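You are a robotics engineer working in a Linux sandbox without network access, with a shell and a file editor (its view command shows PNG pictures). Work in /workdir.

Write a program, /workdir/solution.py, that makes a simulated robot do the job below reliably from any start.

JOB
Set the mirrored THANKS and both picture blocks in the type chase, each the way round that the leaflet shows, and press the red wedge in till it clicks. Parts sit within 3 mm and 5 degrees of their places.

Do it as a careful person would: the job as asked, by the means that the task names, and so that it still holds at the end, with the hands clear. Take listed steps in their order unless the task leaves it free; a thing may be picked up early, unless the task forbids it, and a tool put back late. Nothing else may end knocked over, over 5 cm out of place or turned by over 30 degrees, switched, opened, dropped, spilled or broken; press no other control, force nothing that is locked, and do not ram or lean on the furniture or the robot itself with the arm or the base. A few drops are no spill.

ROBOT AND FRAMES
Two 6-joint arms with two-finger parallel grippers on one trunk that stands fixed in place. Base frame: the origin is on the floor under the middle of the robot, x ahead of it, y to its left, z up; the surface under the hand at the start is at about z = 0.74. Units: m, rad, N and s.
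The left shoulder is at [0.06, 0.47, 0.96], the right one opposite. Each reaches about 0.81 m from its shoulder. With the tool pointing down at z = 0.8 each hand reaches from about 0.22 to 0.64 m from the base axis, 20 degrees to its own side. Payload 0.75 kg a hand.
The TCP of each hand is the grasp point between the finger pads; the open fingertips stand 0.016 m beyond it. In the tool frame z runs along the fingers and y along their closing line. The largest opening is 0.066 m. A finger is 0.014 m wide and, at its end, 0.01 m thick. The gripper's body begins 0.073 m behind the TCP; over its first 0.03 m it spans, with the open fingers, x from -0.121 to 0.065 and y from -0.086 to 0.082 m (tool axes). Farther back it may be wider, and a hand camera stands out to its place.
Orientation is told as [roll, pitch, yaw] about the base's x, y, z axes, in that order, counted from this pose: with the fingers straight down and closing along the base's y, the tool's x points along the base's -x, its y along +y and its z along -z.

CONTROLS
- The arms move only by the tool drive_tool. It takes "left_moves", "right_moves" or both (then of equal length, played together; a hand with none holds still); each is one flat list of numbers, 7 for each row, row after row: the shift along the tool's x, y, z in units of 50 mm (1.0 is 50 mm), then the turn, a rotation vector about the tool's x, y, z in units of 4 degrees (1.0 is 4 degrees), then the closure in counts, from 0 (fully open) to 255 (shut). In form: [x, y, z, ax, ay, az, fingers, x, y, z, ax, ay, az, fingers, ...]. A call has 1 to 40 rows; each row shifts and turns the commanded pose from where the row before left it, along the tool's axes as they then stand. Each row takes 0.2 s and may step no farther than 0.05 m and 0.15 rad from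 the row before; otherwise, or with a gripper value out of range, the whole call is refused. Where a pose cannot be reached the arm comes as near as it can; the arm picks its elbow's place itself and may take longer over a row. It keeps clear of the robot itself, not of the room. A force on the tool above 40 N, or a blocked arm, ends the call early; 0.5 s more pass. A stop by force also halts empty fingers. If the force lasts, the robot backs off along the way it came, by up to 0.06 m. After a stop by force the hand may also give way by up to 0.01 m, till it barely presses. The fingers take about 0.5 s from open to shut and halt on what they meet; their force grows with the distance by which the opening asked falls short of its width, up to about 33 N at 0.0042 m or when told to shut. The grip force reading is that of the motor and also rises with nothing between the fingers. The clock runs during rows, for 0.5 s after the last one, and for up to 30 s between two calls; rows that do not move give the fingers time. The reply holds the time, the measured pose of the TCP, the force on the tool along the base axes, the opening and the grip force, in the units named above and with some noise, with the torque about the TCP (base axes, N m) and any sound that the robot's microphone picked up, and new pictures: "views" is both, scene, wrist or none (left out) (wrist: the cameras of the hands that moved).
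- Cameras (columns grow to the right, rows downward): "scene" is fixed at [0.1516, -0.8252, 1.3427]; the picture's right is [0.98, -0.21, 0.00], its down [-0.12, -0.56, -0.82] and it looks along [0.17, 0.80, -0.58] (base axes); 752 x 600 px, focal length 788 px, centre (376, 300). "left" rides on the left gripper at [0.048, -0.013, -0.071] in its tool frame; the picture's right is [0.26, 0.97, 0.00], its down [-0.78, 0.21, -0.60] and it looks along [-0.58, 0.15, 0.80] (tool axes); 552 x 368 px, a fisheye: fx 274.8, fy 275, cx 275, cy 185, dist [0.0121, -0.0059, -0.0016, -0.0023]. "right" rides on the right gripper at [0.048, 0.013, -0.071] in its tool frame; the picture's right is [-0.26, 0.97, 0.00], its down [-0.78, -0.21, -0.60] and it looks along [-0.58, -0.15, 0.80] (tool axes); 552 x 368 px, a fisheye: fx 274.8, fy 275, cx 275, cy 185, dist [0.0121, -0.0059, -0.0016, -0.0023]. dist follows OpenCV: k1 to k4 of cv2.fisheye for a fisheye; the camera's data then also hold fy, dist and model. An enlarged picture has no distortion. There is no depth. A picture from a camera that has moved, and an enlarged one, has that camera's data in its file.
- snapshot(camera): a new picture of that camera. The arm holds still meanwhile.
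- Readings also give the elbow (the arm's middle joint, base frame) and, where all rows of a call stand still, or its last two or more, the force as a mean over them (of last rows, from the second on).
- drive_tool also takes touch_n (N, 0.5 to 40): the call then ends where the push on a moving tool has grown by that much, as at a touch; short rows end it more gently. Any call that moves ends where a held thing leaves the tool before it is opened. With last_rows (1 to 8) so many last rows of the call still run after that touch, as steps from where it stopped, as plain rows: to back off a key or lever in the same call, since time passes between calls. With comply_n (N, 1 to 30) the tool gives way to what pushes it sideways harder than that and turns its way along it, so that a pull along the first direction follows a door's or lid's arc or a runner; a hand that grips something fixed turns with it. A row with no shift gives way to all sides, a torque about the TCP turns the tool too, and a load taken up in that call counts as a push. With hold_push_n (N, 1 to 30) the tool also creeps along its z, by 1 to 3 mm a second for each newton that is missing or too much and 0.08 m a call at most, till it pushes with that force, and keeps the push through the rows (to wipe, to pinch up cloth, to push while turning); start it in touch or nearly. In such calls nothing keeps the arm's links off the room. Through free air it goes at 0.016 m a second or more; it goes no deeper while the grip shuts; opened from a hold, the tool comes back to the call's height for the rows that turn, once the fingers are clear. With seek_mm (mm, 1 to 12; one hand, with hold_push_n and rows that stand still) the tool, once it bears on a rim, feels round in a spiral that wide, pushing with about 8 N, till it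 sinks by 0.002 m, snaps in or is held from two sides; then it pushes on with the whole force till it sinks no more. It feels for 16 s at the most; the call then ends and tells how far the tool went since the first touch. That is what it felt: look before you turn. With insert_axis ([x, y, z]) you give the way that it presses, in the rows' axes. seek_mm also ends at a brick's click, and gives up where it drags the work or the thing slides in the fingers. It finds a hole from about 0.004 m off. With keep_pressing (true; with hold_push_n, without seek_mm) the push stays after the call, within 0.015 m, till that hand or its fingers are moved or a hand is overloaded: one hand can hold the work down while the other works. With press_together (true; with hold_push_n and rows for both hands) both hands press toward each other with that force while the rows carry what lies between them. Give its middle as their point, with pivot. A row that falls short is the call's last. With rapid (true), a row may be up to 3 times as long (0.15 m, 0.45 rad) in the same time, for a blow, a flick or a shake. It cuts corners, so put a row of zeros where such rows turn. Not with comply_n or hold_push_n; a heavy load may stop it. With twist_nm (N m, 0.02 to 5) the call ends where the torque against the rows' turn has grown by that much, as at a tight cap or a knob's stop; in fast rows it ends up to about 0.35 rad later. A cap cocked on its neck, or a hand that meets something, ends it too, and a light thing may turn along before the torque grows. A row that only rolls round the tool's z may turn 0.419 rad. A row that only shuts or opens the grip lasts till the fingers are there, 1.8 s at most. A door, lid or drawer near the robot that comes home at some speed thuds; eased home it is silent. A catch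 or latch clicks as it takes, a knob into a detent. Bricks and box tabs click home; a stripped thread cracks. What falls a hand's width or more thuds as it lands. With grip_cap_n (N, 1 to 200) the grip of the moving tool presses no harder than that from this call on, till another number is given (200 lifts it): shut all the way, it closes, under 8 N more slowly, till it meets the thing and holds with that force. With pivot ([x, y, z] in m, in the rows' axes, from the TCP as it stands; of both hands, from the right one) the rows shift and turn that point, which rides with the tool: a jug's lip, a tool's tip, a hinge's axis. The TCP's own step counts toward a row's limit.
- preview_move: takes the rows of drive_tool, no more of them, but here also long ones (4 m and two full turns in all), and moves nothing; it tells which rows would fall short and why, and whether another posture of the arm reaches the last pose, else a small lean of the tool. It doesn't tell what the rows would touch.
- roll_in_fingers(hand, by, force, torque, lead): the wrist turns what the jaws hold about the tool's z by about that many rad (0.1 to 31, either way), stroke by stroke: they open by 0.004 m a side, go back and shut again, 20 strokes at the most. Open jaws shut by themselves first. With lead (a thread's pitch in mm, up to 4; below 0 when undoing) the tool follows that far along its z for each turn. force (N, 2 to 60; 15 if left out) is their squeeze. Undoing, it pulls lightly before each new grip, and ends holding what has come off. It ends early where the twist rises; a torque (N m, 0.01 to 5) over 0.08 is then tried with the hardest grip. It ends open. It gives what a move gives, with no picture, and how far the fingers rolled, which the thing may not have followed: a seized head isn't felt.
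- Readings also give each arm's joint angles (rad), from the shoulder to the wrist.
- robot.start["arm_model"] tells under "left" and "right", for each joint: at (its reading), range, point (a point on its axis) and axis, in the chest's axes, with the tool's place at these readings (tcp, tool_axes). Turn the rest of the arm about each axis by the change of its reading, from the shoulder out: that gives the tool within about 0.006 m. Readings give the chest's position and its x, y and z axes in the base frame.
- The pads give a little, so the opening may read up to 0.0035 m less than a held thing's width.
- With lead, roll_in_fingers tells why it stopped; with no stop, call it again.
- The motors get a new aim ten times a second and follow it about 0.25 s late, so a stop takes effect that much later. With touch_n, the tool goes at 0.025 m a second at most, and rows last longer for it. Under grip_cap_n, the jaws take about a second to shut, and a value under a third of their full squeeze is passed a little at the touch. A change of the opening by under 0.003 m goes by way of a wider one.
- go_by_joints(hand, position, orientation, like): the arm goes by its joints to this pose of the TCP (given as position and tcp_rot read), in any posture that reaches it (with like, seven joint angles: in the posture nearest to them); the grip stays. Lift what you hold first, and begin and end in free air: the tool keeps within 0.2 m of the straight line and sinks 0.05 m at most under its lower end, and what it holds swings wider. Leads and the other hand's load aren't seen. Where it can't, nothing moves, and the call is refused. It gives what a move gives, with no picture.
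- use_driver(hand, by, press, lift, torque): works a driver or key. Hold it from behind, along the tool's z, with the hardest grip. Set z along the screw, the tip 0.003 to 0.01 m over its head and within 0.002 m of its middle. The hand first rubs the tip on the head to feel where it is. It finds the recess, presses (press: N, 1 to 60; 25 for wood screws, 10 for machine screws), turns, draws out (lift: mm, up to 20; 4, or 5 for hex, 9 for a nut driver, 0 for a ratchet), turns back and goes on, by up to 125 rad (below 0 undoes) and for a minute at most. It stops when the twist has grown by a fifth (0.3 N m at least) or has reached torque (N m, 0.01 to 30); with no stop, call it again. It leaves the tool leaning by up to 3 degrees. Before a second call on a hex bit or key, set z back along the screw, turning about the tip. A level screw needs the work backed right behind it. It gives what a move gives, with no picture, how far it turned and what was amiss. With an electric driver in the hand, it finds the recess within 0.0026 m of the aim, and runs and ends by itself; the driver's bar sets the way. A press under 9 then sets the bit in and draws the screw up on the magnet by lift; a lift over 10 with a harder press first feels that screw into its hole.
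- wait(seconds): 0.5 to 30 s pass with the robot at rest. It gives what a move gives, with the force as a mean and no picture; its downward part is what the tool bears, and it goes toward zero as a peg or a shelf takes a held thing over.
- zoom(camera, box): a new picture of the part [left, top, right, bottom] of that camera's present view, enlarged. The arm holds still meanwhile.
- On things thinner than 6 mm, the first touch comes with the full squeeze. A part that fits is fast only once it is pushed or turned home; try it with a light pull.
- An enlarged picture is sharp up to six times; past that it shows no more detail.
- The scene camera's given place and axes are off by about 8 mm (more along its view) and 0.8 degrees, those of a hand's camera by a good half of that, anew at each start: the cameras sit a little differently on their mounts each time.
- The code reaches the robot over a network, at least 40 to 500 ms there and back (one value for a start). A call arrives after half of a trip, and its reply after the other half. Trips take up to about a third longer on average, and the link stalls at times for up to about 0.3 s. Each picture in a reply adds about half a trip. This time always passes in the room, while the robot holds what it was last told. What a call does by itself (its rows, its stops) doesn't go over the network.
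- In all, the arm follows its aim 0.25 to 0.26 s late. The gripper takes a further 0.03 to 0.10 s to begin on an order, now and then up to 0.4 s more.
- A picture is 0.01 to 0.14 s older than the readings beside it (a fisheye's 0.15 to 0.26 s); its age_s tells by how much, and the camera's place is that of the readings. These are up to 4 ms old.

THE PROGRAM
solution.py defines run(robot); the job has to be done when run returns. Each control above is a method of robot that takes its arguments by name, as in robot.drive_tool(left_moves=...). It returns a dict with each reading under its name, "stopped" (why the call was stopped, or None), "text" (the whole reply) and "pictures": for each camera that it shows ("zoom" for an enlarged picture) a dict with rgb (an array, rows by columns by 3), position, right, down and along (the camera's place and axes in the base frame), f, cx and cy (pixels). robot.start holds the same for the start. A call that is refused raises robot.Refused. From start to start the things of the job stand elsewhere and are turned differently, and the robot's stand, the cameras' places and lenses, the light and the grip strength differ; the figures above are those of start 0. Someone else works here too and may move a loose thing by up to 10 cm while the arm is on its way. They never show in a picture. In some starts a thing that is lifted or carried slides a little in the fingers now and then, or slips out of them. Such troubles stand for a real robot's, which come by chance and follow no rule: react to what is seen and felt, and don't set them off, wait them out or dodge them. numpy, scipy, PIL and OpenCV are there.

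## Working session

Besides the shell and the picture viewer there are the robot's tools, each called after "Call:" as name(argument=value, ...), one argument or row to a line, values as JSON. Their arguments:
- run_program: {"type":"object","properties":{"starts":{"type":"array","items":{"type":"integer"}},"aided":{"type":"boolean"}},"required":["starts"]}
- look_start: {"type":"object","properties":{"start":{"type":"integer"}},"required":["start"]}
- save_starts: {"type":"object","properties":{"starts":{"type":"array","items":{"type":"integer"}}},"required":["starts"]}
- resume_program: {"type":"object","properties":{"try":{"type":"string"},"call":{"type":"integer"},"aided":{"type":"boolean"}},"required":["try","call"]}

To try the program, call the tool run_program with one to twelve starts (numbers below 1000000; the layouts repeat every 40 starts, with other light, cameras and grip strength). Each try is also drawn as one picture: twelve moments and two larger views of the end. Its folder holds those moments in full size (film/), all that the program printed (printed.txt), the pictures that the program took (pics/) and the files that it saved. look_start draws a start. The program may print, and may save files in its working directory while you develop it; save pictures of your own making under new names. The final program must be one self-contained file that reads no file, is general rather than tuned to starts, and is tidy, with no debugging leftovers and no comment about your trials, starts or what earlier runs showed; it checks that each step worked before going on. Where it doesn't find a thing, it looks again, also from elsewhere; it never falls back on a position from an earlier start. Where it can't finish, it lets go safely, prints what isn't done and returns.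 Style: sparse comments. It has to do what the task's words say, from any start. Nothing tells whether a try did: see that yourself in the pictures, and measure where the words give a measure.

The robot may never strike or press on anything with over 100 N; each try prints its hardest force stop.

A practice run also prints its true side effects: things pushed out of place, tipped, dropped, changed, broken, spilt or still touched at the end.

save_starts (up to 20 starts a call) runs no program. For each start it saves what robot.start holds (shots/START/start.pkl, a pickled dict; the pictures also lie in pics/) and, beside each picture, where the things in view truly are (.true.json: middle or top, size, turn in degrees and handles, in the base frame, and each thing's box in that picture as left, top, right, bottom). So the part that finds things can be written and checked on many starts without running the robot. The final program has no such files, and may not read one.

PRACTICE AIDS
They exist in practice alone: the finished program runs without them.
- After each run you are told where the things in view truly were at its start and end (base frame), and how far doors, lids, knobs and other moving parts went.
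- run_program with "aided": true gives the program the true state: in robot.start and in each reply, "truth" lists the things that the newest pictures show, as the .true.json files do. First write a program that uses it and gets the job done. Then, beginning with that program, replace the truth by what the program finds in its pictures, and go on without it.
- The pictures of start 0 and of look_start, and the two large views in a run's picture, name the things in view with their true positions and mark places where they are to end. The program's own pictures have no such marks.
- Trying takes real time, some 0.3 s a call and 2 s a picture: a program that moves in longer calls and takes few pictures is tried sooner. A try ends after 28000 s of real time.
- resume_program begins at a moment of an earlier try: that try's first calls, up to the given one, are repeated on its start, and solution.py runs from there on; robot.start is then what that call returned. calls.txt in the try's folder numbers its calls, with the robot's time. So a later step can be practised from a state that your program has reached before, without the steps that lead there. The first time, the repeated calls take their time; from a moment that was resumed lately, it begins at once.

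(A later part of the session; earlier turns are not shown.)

```bash
cd /workdir && ls dev dev/src runs | head -120 && wc -l dev/src/*.py && cat dev/src/a_geometry.py
```

```text
dev:
build.sh
cal1.pkl
cal1.py
cal2.py
common.py
geo1.py
geo2.py
glyph1.py
glyph2.py
hand1.py
harness.py
lag.py
lag2.py
lay.py
lay2.py
lib.py
polys.pkl
pose0.pkl
poses.pkl
rect.pkl
show1.py
show2.py
show3.py
show4.py
show5.py
src
src_old1
survey.py
sv.py
t1.py
t10.py
t11.py
t12.py
t13.py
t14.py
t15.py
t16.py
t17.py
t18.py
t2.pkl
t2.py
t3.py
t4.py
t5.py
t6.py
t7.py
t8.py
t9.py
trk.py
x1.py
x2.py
x3.py

dev/src:
a_geometry.py
b_vision.py
c_arm.py
d_room.py
e_looking.py
f_planning.py

runs:
002_start1
004_start1
005_start0
006_start0
007_start0
008_start0
009_start0
010_start0
010_start11
010_start21
010_start40
011_start0
012_start0
013_start0
014_start33
015_start1
015_start12
015_start34
016_start1
016_start12
016_start34
017_start1
017_start12
017_start25
017_start28
017_start3
017_start34
017_start37
017_start4
  205 dev/src/a_geometry.py
  201 dev/src/b_vision.py
  192 dev/src/c_arm.py
  115 dev/src/d_room.py
  180 dev/src/e_looking.py
  145 dev/src/f_planning.py
 1038 total
"""Sets the mirrored THANKS, the two picture blocks and the red wedge in the type chase.

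Lengths are in mm, angles in rad, poses are 4 x 4 matrices. The frame of a part or of the
chase has its origin in the middle of the underside; a part is the right way round when its
axes are those of the chase.
"""
import itertools
from collections import Counter, namedtuple

import cv2
import numpy as np
from numpy.linalg import inv, norm
from scipy.ndimage import distance_transform_edt, gaussian_filter, map_coordinates
from scipy.optimize import least_squares
from scipy.signal import fftconvolve
from scipy.spatial import ConvexHull
from scipy.spatial.transform import Rotation

DEG = np.pi / 180
TABLE_Z = 740.0
TIP = 16.0
CHASE_SIZE = (175.0, 115.9, 15.0)
FLOOR_Z = 6.0
POCKETS = {'row': (-71.4, 71.45, -41.5, -10.35), 'fern': (-71.4, 9.48, 10.4, 43.6),
           'daisy': (20.27, 71.45, 10.4, 43.6)}
LETTERS = 'SKNAHT'
WOOD_Z, GLYPH_Z = 20.3, 23.0
SIZES = {'S': (20.5, 30, WOOD_Z), 'K': (22.5, 30, WOOD_Z), 'N': (21.8, 30, WOOD_Z),
         'A': (24.0, 30, WOOD_Z), 'H': (21.2, 30, WOOD_Z), 'T': (19.8, 30, WOOD_Z),
         'fern': (80.0, 32, WOOD_Z), 'daisy': (50.0, 32, WOOD_Z), 'wedge': (12.0, 30, 20.7)}
WEDGE_FOOT, WEDGE_KNEE = 5.0, 7.4

# Outlines of the raised faces, x,y in 0.1 mm; a semicolon begins a hole.
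GLYPHS = {
    'S': '-20,125 -39,119 -64,103 -75,86 -82,69 -82,49 -29,49 -21,68 -9,76 5,76 20,70 25,60 22,47 '
         '13,41 -52,22 -74,3 -85,-23 -88,-49 -84,-70 -76,-91 -51,-116 -12,-126 38,-121 68,-104 '
         '85,-74 88,-39 33,-39 30,-59 22,-66 11,-70 -16,-67 -25,-62 -28,-53 -21,-42 -3,-34 '
         '38,-24 57,-14 75,4 86,38 84,72 67,103 36,122 13,125',
    'K': '-95,125 -33,21 -97,-125 -30,-125 9,-35 40,-68 40,-125 97,-125 97,125 40,125 40,23 -24,125',
    'N': '-94,125 -94,-125 -40,-125 39,-3 39,-125 94,-125 94,125 40,125 -39,3 -39,125',
    'A': '36,125 -36,125 -105,-125 -43,-125 -33,-90 34,-90 43,-125 105,-125; 1,52 21,-35 -20,-35',
    'H': '-91,125 -91,-125 -33,-125 -33,-30 33,-30 33,-125 91,-125 91,125 33,125 33,34 -33,34 -33,125',
    'T': '-84,125 -84,63 -27,63 -27,-125 27,-125 27,63 84,63 84,125',
    'fern': '-375,-36 -348,-83 -323,-108 -301,-100 -287,-62 -261,-109 -228,-145 -206,-107 -201,-76 '
            '-164,-129 -147,-123 -133,-83 -106,-117 -91,-123 -67,-77 -34,-112 -8,-65 24,-100 52,-59 '
            '80,-80 102,-44 134,-70 160,-38 187,-51 208,-27 233,-37 253,-20 274,-26 294,-11 '
            '314,-19 376,5 329,27 311,22 296,38 271,30 253,49 227,38 207,63 179,47 161,75 140,66 '
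            '129,49 107,89 80,78 68,111 57,122 35,107 17,81 3,123 -7,134 -28,117 -51,77 -64,112 '
            '-78,123 -101,108 -109,86 -118,120 -142,146 -182,81 -194,124 -214,142 -234,118 '
            '-257,70 -290,105 -308,98 -340,47 -345,2',
    'daisy': '219,28 186,42 199,66 197,82 178,84 142,71 140,109 126,130 105,116 84,133 64,102 '
             '43,108 35,98 35,72 43,46 -4,49 -39,31 -56,15 -45,2 -107,6 -60,36 -26,84 -16,109 '
             '-55,101 -90,83 -126,43 -140,12 -217,23 -220,14 -112,-9 16,-16 -6,-40 -16,-67 -1,-75 '
             '29,-73 23,-113 35,-134 64,-112 82,-122 97,-109 118,-123 138,-86 174,-100 181,-79 '
             '173,-52 210,-36 193,-7 214,13'}

TABLE, GREEN, STEEL, WOOD = (100, 132, 170), (62, 88, 76), (205, 200, 195), (215, 178, 122)
METAL, RED, BLACK = (92, 92, 88), (195, 62, 52), (42, 42, 43)


class Trouble(Exception):
    """A step went wrong, and the scene has to be looked at anew."""


# ---------------------------------------------------------------- poses

def shift(x=0.0, y=0.0, z=0.0):
    steps = np.stack(np.broadcast_arrays(x, y, z), -1)
    pose = np.zeros(steps.shape[:-1] + (4, 4)) + np.eye(4)
    pose[..., :3, 3] = steps
    return pose


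def turn(x=0.0, y=0.0, z=0.0):
    vectors = np.stack(np.broadcast_arrays(x, y, z), -1)
    pose = np.zeros(vectors.shape[:-1] + (4, 4)) + np.eye(4)
    pose[..., :3, :3] = Rotation.from_rotvec(vectors.reshape(-1, 3)).as_matrix().reshape(vectors.shape + (3,))
    return pose


def nudge(step):
    return shift(*step[:3]) @ turn(*step[3:])


def offset(pose):
    return np.r_[pose[:3, 3], Rotation.from_matrix(pose[:3, :3]).as_rotvec()]


def blend(first, second, share):
    return first @ nudge(offset(inv(first) @ second) * share)


def flat(x, y, yaw=0.0):
    return shift(x, y, TABLE_Z) @ turn(z=yaw)


def yaw_of(pose):
    return np.arctan2(pose[1, 0] - pose[0, 1], pose[0, 0] + pose[1, 1])


def levelled(pose):
    return flat(pose[0, 3], pose[1, 3], yaw_of(pose))


def apply(pose, points):
    if np.ndim(points) == 1:
        return apply(pose, [points])[..., 0, :]
    return np.asarray(points, float) @ np.swapaxes(pose[..., :3, :3], -1, -2) + pose[..., None, :3, 3]


def unit(vectors):
    return vectors / (norm(vectors, axis=-1, keepdims=True) + 1e-12)


def box(x0, x1, y0, y1, z0, z1):
    return np.array(list(itertools.product((x0, x1), (y0, y1), (z0, z1))), float)


def grid(xs, ys, z):
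    return np.stack(np.broadcast_arrays(xs[:, None], ys, z), -1)


DOWN = turn(y=np.pi)


# ---------------------------------------------------------------- shapes

class Shape:
    """Coloured convex solids, perhaps with a raised glyph, and points along all their edges."""

    def __init__(self, solids, glyph=None, spacing=1.5, lowest=-np.inf):
        self.solids, self.glyph, edges = [], None, []
        for corners, colour in solids:
            hull = ConvexHull(corners)
            self.solids.append((np.unique(hull.equations.round(5), axis=0), np.array(colour, float)))
            for i, j in itertools.combinations(range(len(hull.simplices)), 2):
                shared = sorted(set(hull.simplices[i]) & set(hull.simplices[j]))
                if len(shared) == 2 and hull.equations[i, :3] @ hull.equations[j, :3] < 0.99:
                    edges.append(corners[shared])
        if glyph:
            rings = [np.array([p.split(',') for p in ring.split()], np.int32) for ring in glyph.split(';')]
            self.glyph = np.zeros((400, 900), np.uint8)
            cv2.fillPoly(self.glyph, [ring + (450, 200) for ring in rings], 1)
            for ring, z in itertools.product(rings, (WOOD_Z, GLYPH_Z)):
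                ring = np.c_[ring / 10, np.full(len(ring), z)]
                edges += list(zip(ring, np.roll(ring, 1, axis=0)))
        points, tangents = [], []
        for a, b in edges:
            count = max(1, int(norm(b - a) / spacing))
            points += [a + (b - a) * (k + 0.5) / count for k in range(count)]
            tangents += [unit(b - a)] * count
        keep = np.array(points)[:, 2] > lowest
        self.points, self.tangents = np.array(points)[keep], np.array(tangents)[keep]
        self.corners = np.concatenate([corners for corners, _ in solids])
        self.bounds = self.corners.min(0), self.corners.max(0) + (0, 0, bool(glyph) * (GLYPH_Z - WOOD_Z))

    def cast(self, eye, rays, up):
        """Distance and colour at which rays from the eye meet the shape."""
        depth, colours = np.full(len(rays), np.inf), np.zeros((len(rays), 3))
        for planes, colour in self.solids:
            slope = rays @ planes[:, :3].T + 1e-12
            reach = -(planes[:, :3] @ eye + planes[:, 3]) / slope
            entries = np.where(slope < 0, reach, -np.inf)
            entry = entries.max(1)
            hit = (entry > 0) & (entry < depth) & (entry < np.where(slope > 0, reach, np.inf).min(1))
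            light = np.where(planes[:, :3] @ up > 0.6, 1.0, 0.5)
            depth[hit], colours[hit] = entry[hit], light[entries[hit].argmax(1), None] * colour
        if self.glyph is not None:
            for z in np.linspace(GLYPH_Z, WOOD_Z + 0.02, 6):
                reach = (z - eye[2]) / (rays[:, 2] + 1e-12)
                cell = np.clip((eye[:2] + reach[:, None] * rays[:, :2]) * 10 + (450.5, 200.5), 0, (899, 399))
                hit = self.glyph[cell[:, 1].astype(int), cell[:, 0].astype(int)] > 0
                hit &= (reach > 0) & (reach < depth)
                depth[hit], colours[hit] = reach[hit], np.multiply(METAL, 1.0 if z == GLYPH_Z else 0.6)
        return depth, colours


def part_shape(name):
    x, y, z = np.multiply(SIZES[name], (0.5, 0.5, 1))
    if name == 'wedge':
        foot = box(-WEDGE_FOOT / 2, WEDGE_FOOT / 2, -y, y, 0, 0)[::2]
        return Shape([(np.r_[box(-x, x, -y, y, WEDGE_KNEE, z), foot], RED)], spacing=0.8)
    return Shape([(box(-x, x, -y, y, 0, z), WOOD)], GLYPHS[name])


def chase_shape():
    x, y, z = np.multiply(CHASE_SIZE, (0.5, 0.5, 1))
    row, fern, daisy = POCKETS.values()
    bars = [(-x, x, -y, row[2]), (-x, x, row[3], fern[2]), (-x, x, fern[3], y),
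            (-x, row[0], -y, y), (row[1], x, -y, y), (fern[1], daisy[0], row[3], y)]
    solids = [(box(*bar, 0 if k != 1 else 1, z), GREEN) for k, bar in enumerate(bars)]
    solids += [(box(*pocket, FLOOR_Z - 0.1, FLOOR_Z), STEEL) for pocket in POCKETS.values()]
    return Shape(solids, spacing=3.0)


def finger_corners(side, opening):
    """One finger's end in the tool's frame."""
    return np.array([(x, side * (opening / 2 + y), TIP - s) for s in (0, 75)
                     for x in (5 + 0.19 * s, -5 - 0.376 * s) for y in (0.106 * s, 1.7 + 0.457 * s)])


SHAPES = {name: part_shape(name) for name in SIZES}
SHAPES['chase'] = chase_shape()
SHAPES['tips'] = Shape([(finger_corners(side, 66.1), BLACK) for side in (1, -1)], spacing=0.7, lowest=TIP - 22)
SHAPES.update({side: Shape([(finger_corners(side, 0), BLACK)], spacing=20) for side in (1, -1)})
```

```bash
cd /workdir && cat dev/src/b_vision.py
```

```text
# ---------------------------------------------------------------- seeing

def features(rgb):
    """Warmth, redness and a little brightness: what tells the materials apart in sun and shade."""
    r, g, b = np.moveaxis(np.asarray(rgb, np.float32), -1, 0)
    total = r + g + b + 90
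    return np.stack([(r - b) / total, 0.6 * (r + b - 2 * g) / total, 0.13 * np.log(total)], -1)


def render(scene, eye, rays):
    """Distance and colour along rays into a scene, which maps the names of shapes to poses."""
    depth, colours = np.full(len(rays), np.inf), np.tile(np.array(TABLE, float), (len(rays), 1))
    for name, pose in scene.items():
        near, seen = SHAPES[name].cast(apply(inv(pose), eye), rays @ pose[:3, :3], pose[2, :3])
        hit = near < depth
        depth[hit], colours[hit] = near[hit], seen[hit]
    return depth, colours


def correlation(images, patterns):
    """Normalised correlation of each image with its pattern at every place, channel by channel."""
    patterns = patterns - patterns.mean((1, 2), keepdims=True)
    rows, columns = patterns.shape[1:3]
    mean, square = (np.array([cv2.blur(one, (columns, rows), anchor=(0, 0))[:1 - rows, :1 - columns] for one in values])
                    for values in (images, images * images))
    spread = ((square - mean * mean).sum(-1, keepdims=True) + 2e-4) * rows * columns
    own = (patterns ** 2).sum((1, 2, 3), keepdims=True) + 1e-9
    return fftconvolve(images, patterns[:, ::-1, ::-1], 'valid', axes=(1, 2)) / np.sqrt(spread * own)


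ALL_YAWS = np.arange(36) * 10 * DEG
LOOSE = (15, 15, 25, 0.1, 0.1, 0.1)
Fit = namedtuple('Fit', 'pose score count')


class View:
    """An enlarged picture, with the pose of its camera and the arm and joint angles that it was taken with."""

    def __init__(self, picture, camera, arm=None, q=None):
        self.rgb, self.focal = picture['rgb'], picture['f']
        self.centre = np.array([picture['cx'], picture['cy']]) - 0.35
        self.features = features(cv2.GaussianBlur(self.rgb.astype(np.float32), (0, 0), 0.9))
        self.camera, self.arm, self.q = camera, arm, q

    @property
    def eye(self):
        return self.camera[:3, 3]

    @property
    def middle(self):
        return self.on_plane([np.divide(self.rgb.shape[1::-1], 2)], 0)[0, :2]

    def pixels(self, points):
        local = apply(inv(self.camera), points)
        return self.focal * local[..., :2] / np.maximum(local[..., 2:], 1e-6) + self.centre

    def rays(self, pixels):
        local = np.c_[(pixels - self.centre) / self.focal, np.ones(len(pixels))]
        return unit(local) @ self.camera[:3, :3].T

    def inside(self, pixels):
        return ((pixels > 1) & (pixels < np.subtract(self.rgb.shape[1::-1], 2))).all(-1)

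    def sample(self, pixels):
        where = [pixels[..., 1], pixels[..., 0]]
        return np.stack([map_coordinates(self.features[..., k], where, order=1, mode='nearest')
                         for k in range(3)], -1)

    def on_plane(self, pixels, height):
        rays = self.rays(np.asarray(pixels))
        return self.eye + rays * ((TABLE_Z + height - self.eye[2]) / np.minimum(rays[:, 2:], -0.01))

    def warp(self, image, corner, step, shape):
        """An image of this view, laid out on a plane: rows along the corner's x, columns along its y."""
        lens = np.array([[self.focal, 0, self.centre[0]], [0, self.focal, self.centre[1]], [0, 0, 1]])
        plane = lens @ (inv(self.camera) @ corner)[:3, [1, 0, 3]] * (step, step, 1)
        return cv2.warpPerspective(image, plane, tuple(shape[::-1]), flags=cv2.INTER_LINEAR | cv2.WARP_INVERSE_MAP)

    def blue(self):
        """The pixels that show the table top, less small patches such as those printed on a leaflet."""
        coldest = self.features[..., 0] <= np.percentile(self.features[..., 0], 10)
        usual = np.median(self.features[coldest], axis=0)
        warmth, redness, light = np.moveaxis(self.features - usual, -1, 0)
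        mask = (warmth < max(0.045, -usual[0] / 2)) & (abs(redness) < 0.03) & (light > -0.09) & (usual[0] < -0.02)
        _, labels, stats, _ = cv2.connectedComponentsWithStats(cv2.erode(mask.astype(np.uint8), None))
        side = 50 * self.focal / (self.eye[2] - TABLE_Z)
        return cv2.dilate(((labels > 0) & (stats[labels, cv2.CC_STAT_AREA] > side ** 2)).astype(np.uint8), None)

    def silhouettes(self, things, margin):
        mask = np.zeros(self.rgb.shape[:2], np.uint8)
        for name, pose in things.items():
            corners = SHAPES[name].corners
            pixels = self.pixels(apply(pose, corners + margin * np.sign(corners - corners.mean(0))))
            if abs(pixels).max() < 5000:
                cv2.fillConvexPoly(mask, cv2.convexHull(pixels.astype(np.int32)), 1)
        return mask

    def search(self, name, centre, radius, yaws=ALL_YAWS, stance=np.eye(4), scene=None):
        """Matches a shape's expected look near a place, and gives (score, pose) for each yaw, best first."""
        corners = apply(stance, SHAPES[name].corners)
        step = 2.5 if name == 'chase' else 0.8
        half, reach = (abs(corners[:, :2]).max(0) / step).astype(int) + 4, int(radius / step)
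        top, frames = corners[:, 2].max() + 1, flat(*centre, yaws)
        cells = grid(*(np.arange(-n, n + 1) * step for n in half), top)
        image = cv2.GaussianBlur(self.features, (0, 0), 0.3 * step * self.focal / norm(self.eye - (*centre, TABLE_Z)))
        image -= np.median(image[::8, ::8], (0, 1))
        seen = np.array([self.warp(image, corner, step, 2 * (half + reach) + 1)
                         for corner in frames @ shift(*-(half + reach) * step, top)])
        wanted = np.array([render({**(scene or {}), name: frame @ stance}, self.eye, unit(points - self.eye))[1]
                           for frame, points in zip(frames, apply(frames, cells.reshape(-1, 3)))])
        wanted = gaussian_filter(features(wanted).reshape(-1, *cells.shape), (0, 0.9, 0.9, 0))
        scores = np.maximum(correlation(seen, wanted).sum(-1), 0)
        if name in GLYPHS and stance[2, 2] > 0.5:
            # The glyph counts in any colours, since glare can turn it white.
            face = np.s_[:, 5:-5, 5:-5]
            scores = np.sqrt(scores * norm(correlation(seen[face], wanted[face][..., :1]), axis=-1))
        scores = scores.reshape(len(frames), -1)
        poses = frames @ shift(*(np.array(np.divmod(scores.argmax(1), 2 * reach + 1)) - reach) * step) @ stance
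        return sorted(zip(scores.max(1), poses), key=lambda found: -found[0])

    def identify(self, names, centre, radius, yaws=ALL_YAWS, scene=None):
        """The likeliest things near a place, each as (quality, name, pose), best first."""
        around = self.sample(self.pixels(grid(*(c + np.linspace(-radius, radius, 15) for c in centre), TABLE_Z + 20)))
        names = [name for name in names if name != 'wedge' or around[..., 1].max() > 0.06]
        matches = [(score, name, pose) for name in names for score, pose in self.search(name, centre, radius, yaws)[:6]]
        found = []
        for score, name, pose in sorted(matches, key=lambda match: -match[0]):
            if len(found) < 5 and score > 0.4 and not any(
                    name == other and abs(yaw_of(inv(pose) @ tried)) < 0.4 for _, other, tried in found):
                size = 3 if name == 'chase' else 1
                fit = self.fit(name, pose, (4 * size, 4 * size, 3 * size ** 2, *[0.008 * size ** 2] * 2, 0.1), scene, 2 * size)
                found.append((score * fit.score, name, fit.pose))
        return sorted(found, key=lambda entry: -entry[0])

    def outline(self, name, pose, scene):
        """The shape's edge points that should show, their normals in the picture and the step in colour."""
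        shape, scene = SHAPES[name], {**scene, name: pose}
        local, points = shape.points, apply(pose, shape.points)
        pixels = self.pixels(points)
        along = unit(self.pixels(points + 0.1 * shape.tangents @ pose[:3, :3].T) - pixels)
        distance = norm(points - self.eye, axis=1)
        keep = self.inside(pixels) & (render(scene, self.eye, unit(points - self.eye))[0] > distance - 0.4)
        local, pixels, normals = local[keep], pixels[keep], along[keep] @ [[0, 1], [-1, 0]]
        scale = self.focal / np.median(distance)
        far = max(0.6 * scale, 2.0)
        probes = pixels + np.array([-far, -0.15 * scale, 0.15 * scale, far])[:, None, None] * normals
        seen = features(render(scene, self.eye, self.rays(probes.reshape(-1, 2)))[1]).reshape(4, -1, 3)
        steps = seen[2] - seen[1]
        size = norm(steps, axis=1)
        clean = np.maximum(norm(seen[0] - seen[1], axis=1), norm(seen[3] - seen[2], axis=1)) < 0.6 * size
        keep = clean & (size > 0.055)
        return local[keep], normals[keep], steps[keep], scale

    def profiles(self, pixels, normals, steps, reach):
        """How much of the expected step shows at each half pixel across the edges."""
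        places = np.arange(-np.ceil(reach) - 1.5, np.ceil(reach) + 1.6, 0.5)
        seen = self.sample(pixels[:, None] + places[:, None] * normals[:, None])
        level = np.einsum('ijk,ik->ij', seen, steps) / (steps ** 2).sum(1, keepdims=True)
        return places[3:-3], level[:, 6:] - level[:, :-6]

    def fit(self, name, guess, slack, scene=None, reach=3.0, anchor=None):
        """Fits a shape to the picture's edges; slack is the doubt about the anchor, in its own axes."""
        pose, scene = guess, scene or {}
        anchor = guess if anchor is None else anchor
        ranges = [r for r in (reach, reach / 2, reach / 4) if r > 0.7] + [0.7, 0.5]
        for stage, span in enumerate(ranges):
            local, normals, steps, scale = self.outline(name, pose, scene)
            if len(local) < 12:
                return Fit(guess, 0.0, 0)
            span = max(span * scale, 2.0)
            pixels = self.pixels(apply(pose, local))
            places, strength = self.profiles(pixels, normals, steps, span)
            rows, expected = np.arange(len(local)), np.zeros(len(local))
            if stage == 0:
                grid = np.linspace(-span, span, 31)
                moves = np.clip(np.array(list(itertools.product(grid, grid))) @ normals.T, -span, span)
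                votes = np.clip(strength, 0, 0.5)[rows, np.rint((moves - places[0]) * 2).astype(int)].sum(1)
                expected = moves[votes.argmax()]
            near = np.exp(-((places - expected[:, None]) / (span * (0.5 if stage == 0 else 1.2))) ** 2)
            best = np.clip((strength * near).argmax(1), 1, len(places) - 2)
            before, peak, after = (strength[rows, best + k] for k in (-1, 0, 1))
            found = places[best] + np.clip(0.25 * (after - before) / np.maximum(2 * peak - before - after, 1e-3), -1, 1)
            edges = pixels + found[:, None] * normals
            trust = np.clip(peak / 0.4 - 0.2, 0, 1) / (0.6 * scale) ** 2
            # Blur moves every edge toward its dark side; by how much is fitted along with the pose.
            bloom = np.clip(self.sample(edges + 2 * normals)[:, 2] - self.sample(edges - 2 * normals)[:, 2], -0.2, 0.2) / 0.2
            miss = expected - found
            for _ in range(4):
                weights = trust / (1 + (miss / max(0.2 * span, 0.5)) ** 2) ** 2
                now = self.pixels(apply(pose, local))
                slopes = np.array([((self.pixels(apply(pose @ nudge(step), local)) - now) * normals).sum(1) / 1e-4
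                                   for step in np.eye(6) * 1e-4] + [bloom])
                miss = ((now - edges) * normals).sum(1)
                prior = 1 / np.square([*slack, 1.0])
                step = -np.linalg.solve(slopes * weights @ slopes.T + np.diag(prior),
                                        slopes @ (weights * miss) + prior * np.r_[offset(inv(anchor) @ pose), 0])
                pose, miss = pose @ nudge(step[:6]), miss + step @ slopes
        good = np.clip(peak / 0.25, 0, 1) * np.exp(-(miss / max(0.3 * scale, 1.0)) ** 2)
        return Fit(pose, good.mean(), len(local))
```

```bash
cd /workdir && cat dev/src/c_arm.py
```

```text
# ---------------------------------------------------------------- one arm

LOWEST = np.array([-3.0, -1.75, 0.45, -3.0, 0.25, -2.98])
HIGHEST = np.array([3.0, 1.19, 2.9, 3.0, 2.15, 2.98])
DEAD_BAND = np.array([5.5, 12.0, 5.8, 1.6, 1.4, 4.2]) / 1000
SAG = 3.7e-5
TIPS_ON_TCP = shift(x=2.5)
ELBOW = (59.55, 300.0)
FOREARM, HAND = 300.0, 199.7


def reading(reply, hand):
    pose = shift(*np.multiply(reply[hand + '_position'], 1000))
    pose[:3, :3] = Rotation.from_euler('xyz', reply[hand + '_tcp_rot']).as_matrix()
    return pose @ DOWN


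def told_camera(picture):
    pose = shift(*np.multiply(picture['position'], 1000))
    pose[:3, :3] = Rotation.from_matrix(np.transpose([picture[k] for k in ('right', 'down', 'along')])).as_matrix()
    return pose


class Arm:
    """An arm with what has been learnt of its joints' offsets and of its camera's seat."""

    def __init__(self, robot, hand):
        self.robot, self.hand = robot, hand
        self.side = 1 if hand == 'right' else -1
        self.shoulder = np.array([60.0, -470.0 * self.side, 960.0])
        self.lens = robot.start['pictures'][hand]
        self.told_mount = inv(reading(robot.start, hand)) @ told_camera(self.lens)
        self.mount = inv(TIPS_ON_TCP) @ self.told_mount
        self.errors = np.zeros(12)
        self.aim, self.heading = None, np.zeros(6)
        self.closure, self.parked = 0.0, False
        self.read(robot.start)

    def forward(self, q):
        s, q = self.side, np.moveaxis(q, -1, 0)
        return (shift(*self.shoulder) @ turn(z=s * q[0]) @ turn(y=q[1]) @ shift(ELBOW[0], 0, ELBOW[1])
                @ turn(y=q[2]) @ shift(z=FOREARM) @ turn(z=s * q[3]) @ turn(y=q[4]) @ turn(z=s * q[5])
                @ shift(z=HAND))

    def inverse(self, pose):
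        x, y, z = np.moveaxis(apply(pose, (0, 0, -HAND)) - self.shoulder, -1, 0)
        upper, crook, s = np.hypot(*ELBOW), np.arctan2(*ELBOW), self.side
        bend = np.arccos(np.clip((x * x + y * y + z * z - upper ** 2 - FOREARM ** 2) / (2 * upper * FOREARM), -1, 1))
        swing = np.arctan2(y, x)
        lift = np.arctan2(np.hypot(x, y), z) - np.arctan2(FOREARM * np.sin(bend), upper + FOREARM * np.cos(bend))
        rest = turn(y=-lift - bend) @ turn(z=-swing) @ pose
        return np.stack([s * swing, lift - crook, bend + crook, s * np.arctan2(rest[..., 1, 2], rest[..., 0, 2]),
                         np.arccos(np.clip(rest[..., 2, 2], -1, 1)),
                         s * np.arctan2(rest[..., 2, 1], -rest[..., 2, 0])], -1)

    def tool_at(self, q):
        return shift(*self.errors[9:]) @ self.forward(q + self.errors[:6]) @ TIPS_ON_TCP

    def camera_at(self, q):
        return self.tool_at(q) @ shift(z=TIP) @ turn(*self.errors[6:9]) @ shift(z=-TIP) @ self.mount

    def joints_for(self, tool):
        return self.inverse(shift(*-self.errors[9:]) @ tool @ inv(TIPS_ON_TCP)) - self.errors[:6]

    def margin(self, q):
        """How far the nearest joint is from the end of its useful range."""
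        return np.minimum(q - LOWEST, HIGHEST - q).min(-1)

    def jacobian(self, q, point=(0, 0, 0)):
        places = apply(self.tool_at(q + 1e-5 * np.eye(7, 6)), point)
        return (places[:6] - places[6]).T / 1e-5

    @property
    def tool(self):
        return self.tool_at(self.q)

    @property
    def fingers(self):
        return {side: self.tool @ shift(y=side * self.opening / 2) for side in (1, -1)}

    def read(self, reply):
        self.q = self.inverse(reading(reply, self.hand))
        self.opening = reply[self.hand + '_grip_width'] * 1000
        self.force = np.array(reply[self.hand + '_force'])
        self.reply = reply

    def play(self, aims, closure=None, rest=1, **options):
        """Sends the commanded pose through these joint angles."""
        self.closure = self.closure if closure is None else closure
        rows, last = [], self.aim
        for aim in aims:
            whole = offset(inv(self.forward(last)) @ self.forward(aim))
            count = int(max(norm(whole[:3]) / 35, norm(whole[3:]) / 0.13)) + 1
            for q in np.linspace(last, aim, count + 1)[1:]:
                step = offset(inv(self.forward(last)) @ self.forward(q))
                rows.append(([*step[:3] / 50, *step[3:] / (4 * DEG), self.closure], q))
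                last = q
        rows += [([0] * 6 + [self.closure], last)] * rest
        for first in range(0, len(rows), 40):
            batch = rows[first:first + 40]
            moves = [float(value) for row, _ in batch for value in row]
            self.read(self.robot.drive_tool(**{self.hand + '_moves': moves}, **options))
            self.aim = batch[-1][1]
            if self.reply['stopped']:
                self.aim = self.q
                return False
        return True

    def follow(self, path, **options):
        """Takes the joints along a path, allowing for their sag and friction."""
        aims, last = [], self.q
        for q in path:
            self.heading = np.clip(self.heading + (q - last) / 5e-4, -1, 1)
            aims.append(q + SAG * self.jacobian(q)[2] + self.heading * DEAD_BAND)
            last = q
        return self.play(aims, **options)

    def line(self, goal, step=4.0):
        tool = self.tool
        count = int(norm(goal[:3, 3] - tool[:3, 3]) / step) + 1
        return self.joints_for(np.array([blend(tool, goal, (k + 1) / count) for k in range(count)]))

    def glide(self, start, end):
        """Joint angles that take the hand straight from one posture to another."""
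        first, last = self.forward(start), self.forward(end)
        count = int(max(norm(last[:3, 3] - first[:3, 3]) / 25, abs(end - start).max() / 0.1)) + 1
        shares = np.linspace(0, 1, count + 1)[1:]
        poses = first + shares[:, None, None] * (last - first)
        poses[:, :3, 2] = unit(poses[:, :3, 2])
        path = self.inverse(poses)
        path[:, 5] = start[5] + shares * (end[5] - start[5])
        return path

    def take_over(self):
        """A short move by the joints, after which the commanded pose is known."""
        pose = shift(z=15) @ reading(self.reply, self.hand)
        self.read(self.robot.go_by_joints(
            hand=self.hand, position=(pose[:3, 3] / 1000).tolist(), like=self.reply[self.hand + '_joint angles'],
            orientation=Rotation.from_matrix((pose @ DOWN)[:3, :3]).as_euler('xyz').tolist()))
        self.aim = self.q if self.reply['stopped'] else self.inverse(pose)

    def open_to(self, opening, **options):
        return self.play([], closure=float(np.clip(255 * (1 - opening / 66.1), 0, 255)), rest=3, **options)

    def zoom_on(self, point, half):
        """An enlarged picture that reaches this far to each side of a point."""
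        return self.zoom(point + box(-half, half, -half, half, 0, 0) @ self.camera_at(self.q)[:3, :3].T)

    def zoom(self, points):
        """An enlarged picture that covers these points as far as the camera sees them."""
        local = apply(inv(self.camera_at(self.q)), points)
        angle = np.arctan2(norm(local[:, :2], axis=1), local[:, 2])
        radius = angle * np.polyval([*self.lens['dist'][::-1], 1], angle ** 2) * self.lens['f']
        pixels = unit(local[:, :2]) * radius[:, None] + (self.lens['cx'], self.lens['cy'])
        size = np.array(self.lens['rgb'].shape[1::-1])
        low, high = np.clip(pixels.min(0), 0, size), np.clip(pixels.max(0), 0, size)
        extent = np.clip(0.92 * (high - low), 92, size)
        low = np.clip((low + high - extent) / 2, 0, size - extent)
        picture = self.robot.zoom(camera=self.hand, box=[int(v) for v in (*low, *(low + extent))])['pictures']['zoom']
        self.q = self.inverse(told_camera(picture) @ inv(self.told_mount))
        return View(picture, self.camera_at(self.q), self, self.q)

    def fingertips(self):
        """Where the open fingers show, against where the camera's seat has them."""
        view = self.zoom(apply(self.tool, box(-12, 14, -45, 45, 5, TIP + 4)))
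        view.camera = self.mount
        ray = unit((0, 0, TIP) - view.eye)
        return max((view.fit('tips', shift(*ray * depth), (8, 8, 8, 0.01, 0.01, 0.01), reach=10, anchor=np.eye(4))
                    for depth in range(-18, 19, 3)), key=lambda fit: fit.score)


def calibrate(sightings, chase):
    """Fits the arms' errors, and the chase's pose, to (arm, joints, chase as its camera saw it)."""
    arms = list(dict.fromkeys(arm for arm, _, _ in sightings))
    doubt = np.array([0.01, 0.01, 0.015, 0.04, 0.04, 0.05, 0.008, 0.008, 0.008, 3, 3, 3])

    def misses(values):
        pose, found = flat(*values[:3]), []
        for arm, errors in zip(arms, values[4:].reshape(-1, 12)):
            arm.errors = errors + np.r_[np.zeros(11), values[3]]
            found.append(errors / doubt)
        for arm, q, seen in sightings:
            miss = offset(inv(pose) @ arm.camera_at(q) @ seen) / (0.6, 0.6, 0.8, 0.003, 0.003, 0.002)
            found.append(miss / (1 + miss @ miss / 25) ** 0.4)
        return np.concatenate(found + [values[3:4] / 20])

    start = np.r_[chase[:2, 3], yaw_of(chase), 0, np.zeros(12 * len(arms))]
    values = least_squares(misses, start, x_scale=np.r_[10, 10, 0.03, 5, np.tile(doubt, len(arms))]).x
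    misses(values)
    return flat(*values[:3])
```

```bash
cd /workdir && cat dev/src/d_room.py dev/src/e_looking.py
```

```text
# ---------------------------------------------------------------- the room

CELL, TALLEST, LEAFLET_LEAN = 5.0, 270.0, 22 * DEG
CELLS = grid(np.arange(100, 900, CELL), np.arange(-750, 750, CELL), TABLE_Z)
# Balls (x, y, z, radius) in the tool's frame that cover the fingers, then the hand and its cameras.
FINGER_BALLS = np.array([(0, 24, 8, 8), (0, -24, 8, 8), (-3, 32, -20, 17), (-3, -32, -20, 17)], float)
HAND_BALLS = np.array([(x, side * y, z, radius) for side in (1, -1) for x, y, z, radius in (
    (-5, 42, -54, 22), (-12, 72, -84, 15), (12, 72, -84, 15), (0, 38, -88, 28), (52, 13, -76, 15),
    (-96, 8, -112, 28))] + [(-55, 0, -122, 18), (0, 0, -120, 40), (0, 0, -165, 42), (0, 0, -200, 50)], float)


def look_up(table, points):
    places = np.moveaxis((points - CELLS[0, 0]) / CELL, -1, 0)[:table.ndim]
    return map_coordinates(table, places.reshape(table.ndim, -1), order=1, mode='nearest').reshape(places.shape[1:])


def distance_to(things, points):
    """How far points are from the nearest of these things, each taken as a box; below 0 inside."""
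    least = np.full(points.shape[:-1], 500.0)
    for name, pose in things.items():
        low, high = SHAPES[name].bounds
        beyond = abs(apply(inv(pose), points) - (low + high) / 2) - (high - low) / 2
        least = np.minimum(least, norm(np.maximum(beyond, 0), axis=-1) + np.minimum(beyond.max(-1), 0))
    return least


def footprint(name, poses):
    """Points all over the ground that an upright thing covers, at half the chase's height."""
    low, high = SHAPES[name].bounds
    xs, ys = (np.linspace(a, b, int((b - a) / 7) + 2) for a, b in zip(low[:2], high[:2]))
    return apply(poses, grid(xs, ys, CHASE_SIZE[2] / 2).reshape(-1, 3))


def gap(name, poses, things):
    return distance_to(things, footprint(name, poses)).min(-1)


def opened(mask, radius):
    """The part of a mask that discs of this radius can fill."""
    return mask & (distance_transform_edt(distance_transform_edt(mask) <= radius) <= radius + 0.5)


def spots(views, known):
    """Middle and radius of each small unknown thing on the table, also where it is close to a large one."""
    layout = shift(*CELLS[0, 0]) @ shift(z=14), CELL / 2, np.multiply(CELLS.shape[:2], 2)
    free = np.sum([view.warp(view.blue() | view.silhouettes(known, 3), *layout) for view in views], axis=0)
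    seen = np.sum([view.warp(np.ones(view.rgb.shape[:2], np.uint8), *layout) for view in views], axis=0)
    other = free <= 0.35 * seen
    count, labels = cv2.connectedComponents(opened(other & ~opened(other, 12), 1.5).astype(np.uint8))
    for label in range(1, count):
        points = np.argwhere((labels == label) & (seen > 0)) * CELL / 2 + CELLS[0, 0, :2]
        if len(points) > 30:
            centre, radius = cv2.minEnclosingCircle(points.astype(np.float32))
            if radius < 80 and abs(centre[1]) < 560:
                yield np.array(centre), radius


def leaflet_feet(table):
    """Middle, normal and length of the long straight edges at which the leaning leaflets end the free table."""
    ends = CELLS[:-8][table[:-8] & ~np.any([table[k:len(table) - 8 + k] for k in range(1, 9)], axis=0)][:, :2]
    ends = ends[np.argsort(ends[:, 1])]
    ends = ends[ends[:, 0] < ends[:, 0].max() - 60]
    while len(ends):
        runs = []
        for angle in np.arange(-30, 30) * DEG:
            outward = np.array([np.cos(angle), np.sin(angle)])
            for level in np.unique((ends @ outward / 3).round()) * 3:
                near = np.flatnonzero(abs(ends @ outward - level) < 6)
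                run = max(np.split(near, np.flatnonzero(np.diff(ends[near, 1]) > 45) + 1), key=len)
                runs.append((len(run) - np.std(ends[run] @ outward), run, outward))
        _, run, outward = max(runs, key=lambda entry: entry[0])
        if len(run) * CELL < 200:
            return
        middle = (ends[run[0]] + ends[run[-1]]) / 2
        yield middle + outward * np.mean((ends[run] - middle) @ outward), outward, 2 * norm(ends[run[0]] - middle)
        ends = np.delete(ends, run, axis=0)


class Room:
    """Where the table is free, and how high whatever else stands on it may be."""

    def __init__(self):
        self.set(np.full(CELLS.shape[:2], TALLEST), np.zeros(CELLS.shape[:2], bool))

    def set(self, heights, table):
        self.heights, self.inland = heights, distance_transform_edt(table) * CELL
        taken = heights[..., None] > np.arange(0, TALLEST + 130, CELL)
        self.space = distance_transform_edt(~taken) * CELL - CELL / 2

    def carve(self, views, things):
        """Space is free wherever a camera saw the table, or a thing of the job, through it."""
        heights = np.full(CELLS.shape[:2], TALLEST)
        for view in views:
            free = view.blue() | view.silhouettes(things, 6)
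            for z in np.arange(0, TALLEST, 10):
                seen = view.warp(free, shift(*CELLS[0, 0]) @ shift(z=z), CELL, heights.shape) > 0
                heights[seen] = np.minimum(heights[seen], z)
        table = heights == 0
        hull = cv2.convexHull(np.argwhere(table)[:, ::-1].astype(np.int32))
        depth = cv2.fillConvexPoly(np.zeros(table.shape, np.uint8), hull, 1).cumsum(0)
        heights[(depth <= 3) & (depth[-1] > 20)] = 0
        for foot, outward, span in leaflet_feet(table):
            behind = (CELLS[..., :2] - foot) @ outward
            within = (behind > 0) & (abs((CELLS[..., :2] - foot) @ (-outward[1], outward[0])) < span / 2 + CELL)
            heights[within] = np.minimum(behind[within] / np.tan(LEAFLET_LEAN), TALLEST)
        self.set(heights, table)

    def clearance(self, tools):
        """The least distance from the hand to anything that isn't part of the job."""
        balls = np.r_[FINGER_BALLS, HAND_BALLS]
        centres = apply(tools, balls[:, :3])
        above = (centres[..., 2] - balls[:, 3] - TABLE_Z - GLYPH_Z)[..., len(FINGER_BALLS):]
        return np.minimum((look_up(self.space, centres) - balls[:, 3]).min(-1), above.min(-1))


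# ---------------------------------------------------------------- getting about and looking

SURVEY_Z = TABLE_Z + TALLEST + 60
SIDES = ((-0.45, 0.25), (-0.2, -0.5))


class Scout:
    """Both arms, with what their cameras have found of the room and of the job's things."""

    def __init__(self, robot):
        self.robot = robot
        self.arms = [Arm(robot, hand) for hand in ('right', 'left')]
        self.room, self.things, self.views = Room(), {}, []

    def route(self, arm, goal, loaded):
        """The shortest way to a posture that keeps clear; a load stays low and over the table."""
        ends = arm.tool_at(np.array([arm.q, goal]))
        need = min(25, *self.room.clearance(ends) - 3)
        ways = [[]]
        for share, back, lift in itertools.product((0.1, 0.5, 0.9), (0, 50, 100, 170), (0, 70, 160, 300)):
            place = ends[0, :3, 3] + share * (ends[1, :3, 3] - ends[0, :3, 3]) + (-back, 0, lift)
            if not loaded or look_up(self.room.inland, place) > 30:
                via = arm.joints_for(shift(*np.minimum(place, (np.inf, np.inf, SURVEY_Z))) @ DOWN)
                ways.append([np.r_[via[:5], roll] for roll in (arm.q[5], goal[5])])
        raised = arm.joints_for(shift(z=np.maximum(SURVEY_Z - ends[:, 2, 3], 0)) @ ends)
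        ways += [list(raised)] + [[arm.joints_for(shift(-back) @ end) for end in ends] for back in (50, 100) if not loaded]
        best = []
        for way in ways:
            stops = [arm.q, *way, goal]
            path = np.concatenate([arm.glide(*leg) for leg in zip(stops, stops[1:])])
            tools = arm.tool_at(path)
            short = max(need - self.room.clearance(tools).min(), 0) + 500 * max(0.02 - arm.margin(path[:-1]).min(initial=1), 0)
            best.append((30 * short + len(path) + loaded * tools[:, 2, 3].max() / 5, path))
            if not way and not short:
                break
        return min(best, key=lambda entry: entry[0])[1]

    def travel(self, arm, goal, loaded=False, **options):
        for other in self.arms:
            if other is not arm and not other.parked:
                self.park(other)
        arm.parked = False
        if not arm.follow(self.route(arm, goal, loaded), rest=2, **options):
            raise Trouble(f'the {arm.hand} arm was stopped on its way: {arm.reply["stopped"]}')

    def park(self, arm):
        arm.follow(self.route(arm, arm.joints_for(shift(260, -470 * arm.side, SURVEY_Z) @ DOWN), False))
        arm.parked = True

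    def viewpoint(self, arm, point, distance, side, yaw=None):
        """A posture that shows a point from about this side, in the part of the picture that the fingers leave free."""
        leans = np.arange(-0.75, 0.76, 0.15)
        yaws = np.arange(12) * 30 * DEG if yaw is None else yaw + np.array([-0.2, 0, 0.2])
        x, y, z, more = np.reshape(np.meshgrid(leans, leans, yaws, np.arange(0, 280, 35)), (4, -1))
        tools = turn(x, y) @ turn(z=z) @ DOWN
        seen = apply(arm.mount, unit(np.array([0, -0.42, 1])) * (distance + more[:, None]))
        tools[:, :3, 3] = point - np.einsum('ijk,ik->ij', tools[:, :3, :3], seen)
        postures = arm.joints_for(tools)
        sight = apply(tools, arm.mount[:3, 3]) - point
        cost = norm(unit(sight)[:, :2] - side, axis=1) + more / 300 + 0.08 * norm(postures - arm.q, axis=1)
        cost[(arm.margin(postures) < 0.08) | (self.room.clearance(tools) < 30) | (tools[:, 2, 3] < TABLE_Z + 70)] = np.inf
        if self.views:
            cost += look_up(self.room.space, point + np.linspace(0.2, 1, 9)[:, None, None] * sight).min(0) < 1
        return cost.min(), postures[cost.argmin()]

    def look(self, arms, point, distance, half, side, yaw=None):
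        """Takes the best placed of these arms to view a point of the table."""
        point = np.array([*point[:2], TABLE_Z + 10])
        choices = [(*self.viewpoint(arm, point, distance, side, yaw), arm) for arm in arms]
        cost, posture, arm = min(choices, key=lambda choice: choice[0] + 0.2 * choice[2].parked)
        if cost == np.inf:
            return None
        self.travel(arm, posture)
        return arm.zoom_on(point, half)

    def scan(self, arm, xs=(380, 600), ys=(90, 290, 480), side=(-0.25, 0)):
        """Pictures of the arm's half of the table."""
        points = [(xs[0], y) for y in ys[::-1]] + [(xs[1], y) for y in ys]
        views = [self.look([arm], (x, -y * arm.side), 380, 190, (side[0], -side[1] * arm.side), 0.27 * arm.side)
                 for x, y in points]
        return [view for view in views if view]

    def seat_camera(self, arm):
        """Measures where the camera sits relative to the fingers, with the table behind them."""
        fits = []
        for x, y in ((250, 200), (250, 60), (330, 130), (330, 300)):
            self.travel(arm, arm.joints_for(shift(x, -y * arm.side, SURVEY_Z - 20) @ DOWN))
            fits.append(arm.fingertips())
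            if fits[-1].score > 0.72:
                break
        best = max(fits, key=lambda fit: fit.score)
        if best.score < 0.45:
            raise Trouble(f'the {arm.hand} camera does not make out its fingers')
        arm.mount = inv(best.pose) @ arm.mount

    def find_chase(self, views):
        found = []
        for view in sorted(views, key=lambda view: abs(view.middle[1])):
            found += view.identify(['chase'], view.middle, 170)[:1]
            if found and found[-1][0] > 0.6:
                break
        quality, _, pose = max(found, key=lambda entry: entry[0], default=(0, None, None))
        if quality < 0.3:
            raise Trouble('the chase is not in sight')
        return levelled(pose)

    def learn_arms(self, chase):
        """Views the chase from several sides with each hand, and so learns how the arms' readings err."""
        views, sightings = [], []
        for arm in self.arms:
            for yaw, x, y in ((-0.5, -0.1, -0.4), (0.2, -0.35, 0.3), (0.8, 0.1, -0.1), (1.4, -0.5, -0.1),
                              (2.2, -0.3, -0.45), (2.8, -0.2, 0.1)):
                view = self.look([arm], chase[:2, 3], 330, 135, (x, y * arm.side), yaw * arm.side)
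                found = view.identify(['chase'], chase[:2, 3], 80) if view else []
                if found and found[0][0] > 0.3:
                    views.append(view)
                    sightings.append((arm, view.q, inv(view.camera) @ view.fit('chase', found[0][2], LOOSE, reach=1.5).pose))
        if not sightings:
            raise Trouble('the chase is not where it was seen')
        chase = calibrate(sightings, chase)
        for arm in self.arms:
            misses = [norm((inv(chase) @ arm.camera_at(q) @ seen)[:3, 3]) for one, q, seen in sightings if one is arm]
            if np.sum(np.less(misses, 3)) < 4:
                raise Trouble(f'the {arm.hand} views of the chase do not agree')
        self.things['chase'] = chase
        return views

    @property
    def missing(self):
        return [name for name in SIZES if name not in self.things]

    def read_spot(self, views, centre, radius):
        """What the missing parts' looks make of a spot, from as many of the views as that takes."""
        found = []
        for view in filter(None, views):
            found += view.identify([name for name in self.missing if SIZES[name][0] < 3 * radius],
                                   centre, max(8, radius - 12))
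            if max([quality for quality, _, _ in found], default=0) > 0.55:
                break
        return found

    def take_in(self, found):
        for quality, name, pose in sorted(found, key=lambda entry: -entry[0]):
            if quality > 0.3 and name in self.missing and gap(name, levelled(pose), self.things) > -3:
                self.things[name] = levelled(pose)

    def find_parts(self, views):
        """Finds the missing parts in these views, then looks more closely at spots that are left over."""
        places, found = list(spots(views, self.things)), []
        for centre, radius in places:
            point = np.r_[centre, TABLE_Z]
            showing = [view for view in views if view.inside(view.pixels(point + box(-15, 15, -15, 15, 0, 20))).all()]
            showing.sort(key=lambda view: abs(unit(view.eye - point)[2] - 0.87))
            found.append(self.read_spot(showing[:3], centre, radius))
        self.take_in(sum(found, []))
        promise = [max([quality for quality, _, _ in entries], default=0) for entries in found]
        for k in np.argsort(promise)[::-1][:14]:
            centre, radius = places[k]
            if self.missing and distance_to(self.things, np.r_[centre, TABLE_Z + 10]) > 3:
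                closer = (self.look(self.arms, centre, 230, radius + 45, side) for side in SIDES)
                self.take_in(self.read_spot(closer, centre, radius))

    def survey(self):
        """Learns the arms, finds the things and maps the room."""
        for arm in self.arms:
            arm.take_over()
            self.park(arm)
        views = []
        for arm in self.arms:
            self.seat_camera(arm)
            views += self.scan(arm)
        views += self.learn_arms(self.find_chase(views))
        for view in views:
            view.camera = view.arm.camera_at(view.q)
        self.views = views
        self.room.carve(views, self.things)
        self.find_parts(views)
        self.room.carve(views, self.things)
```

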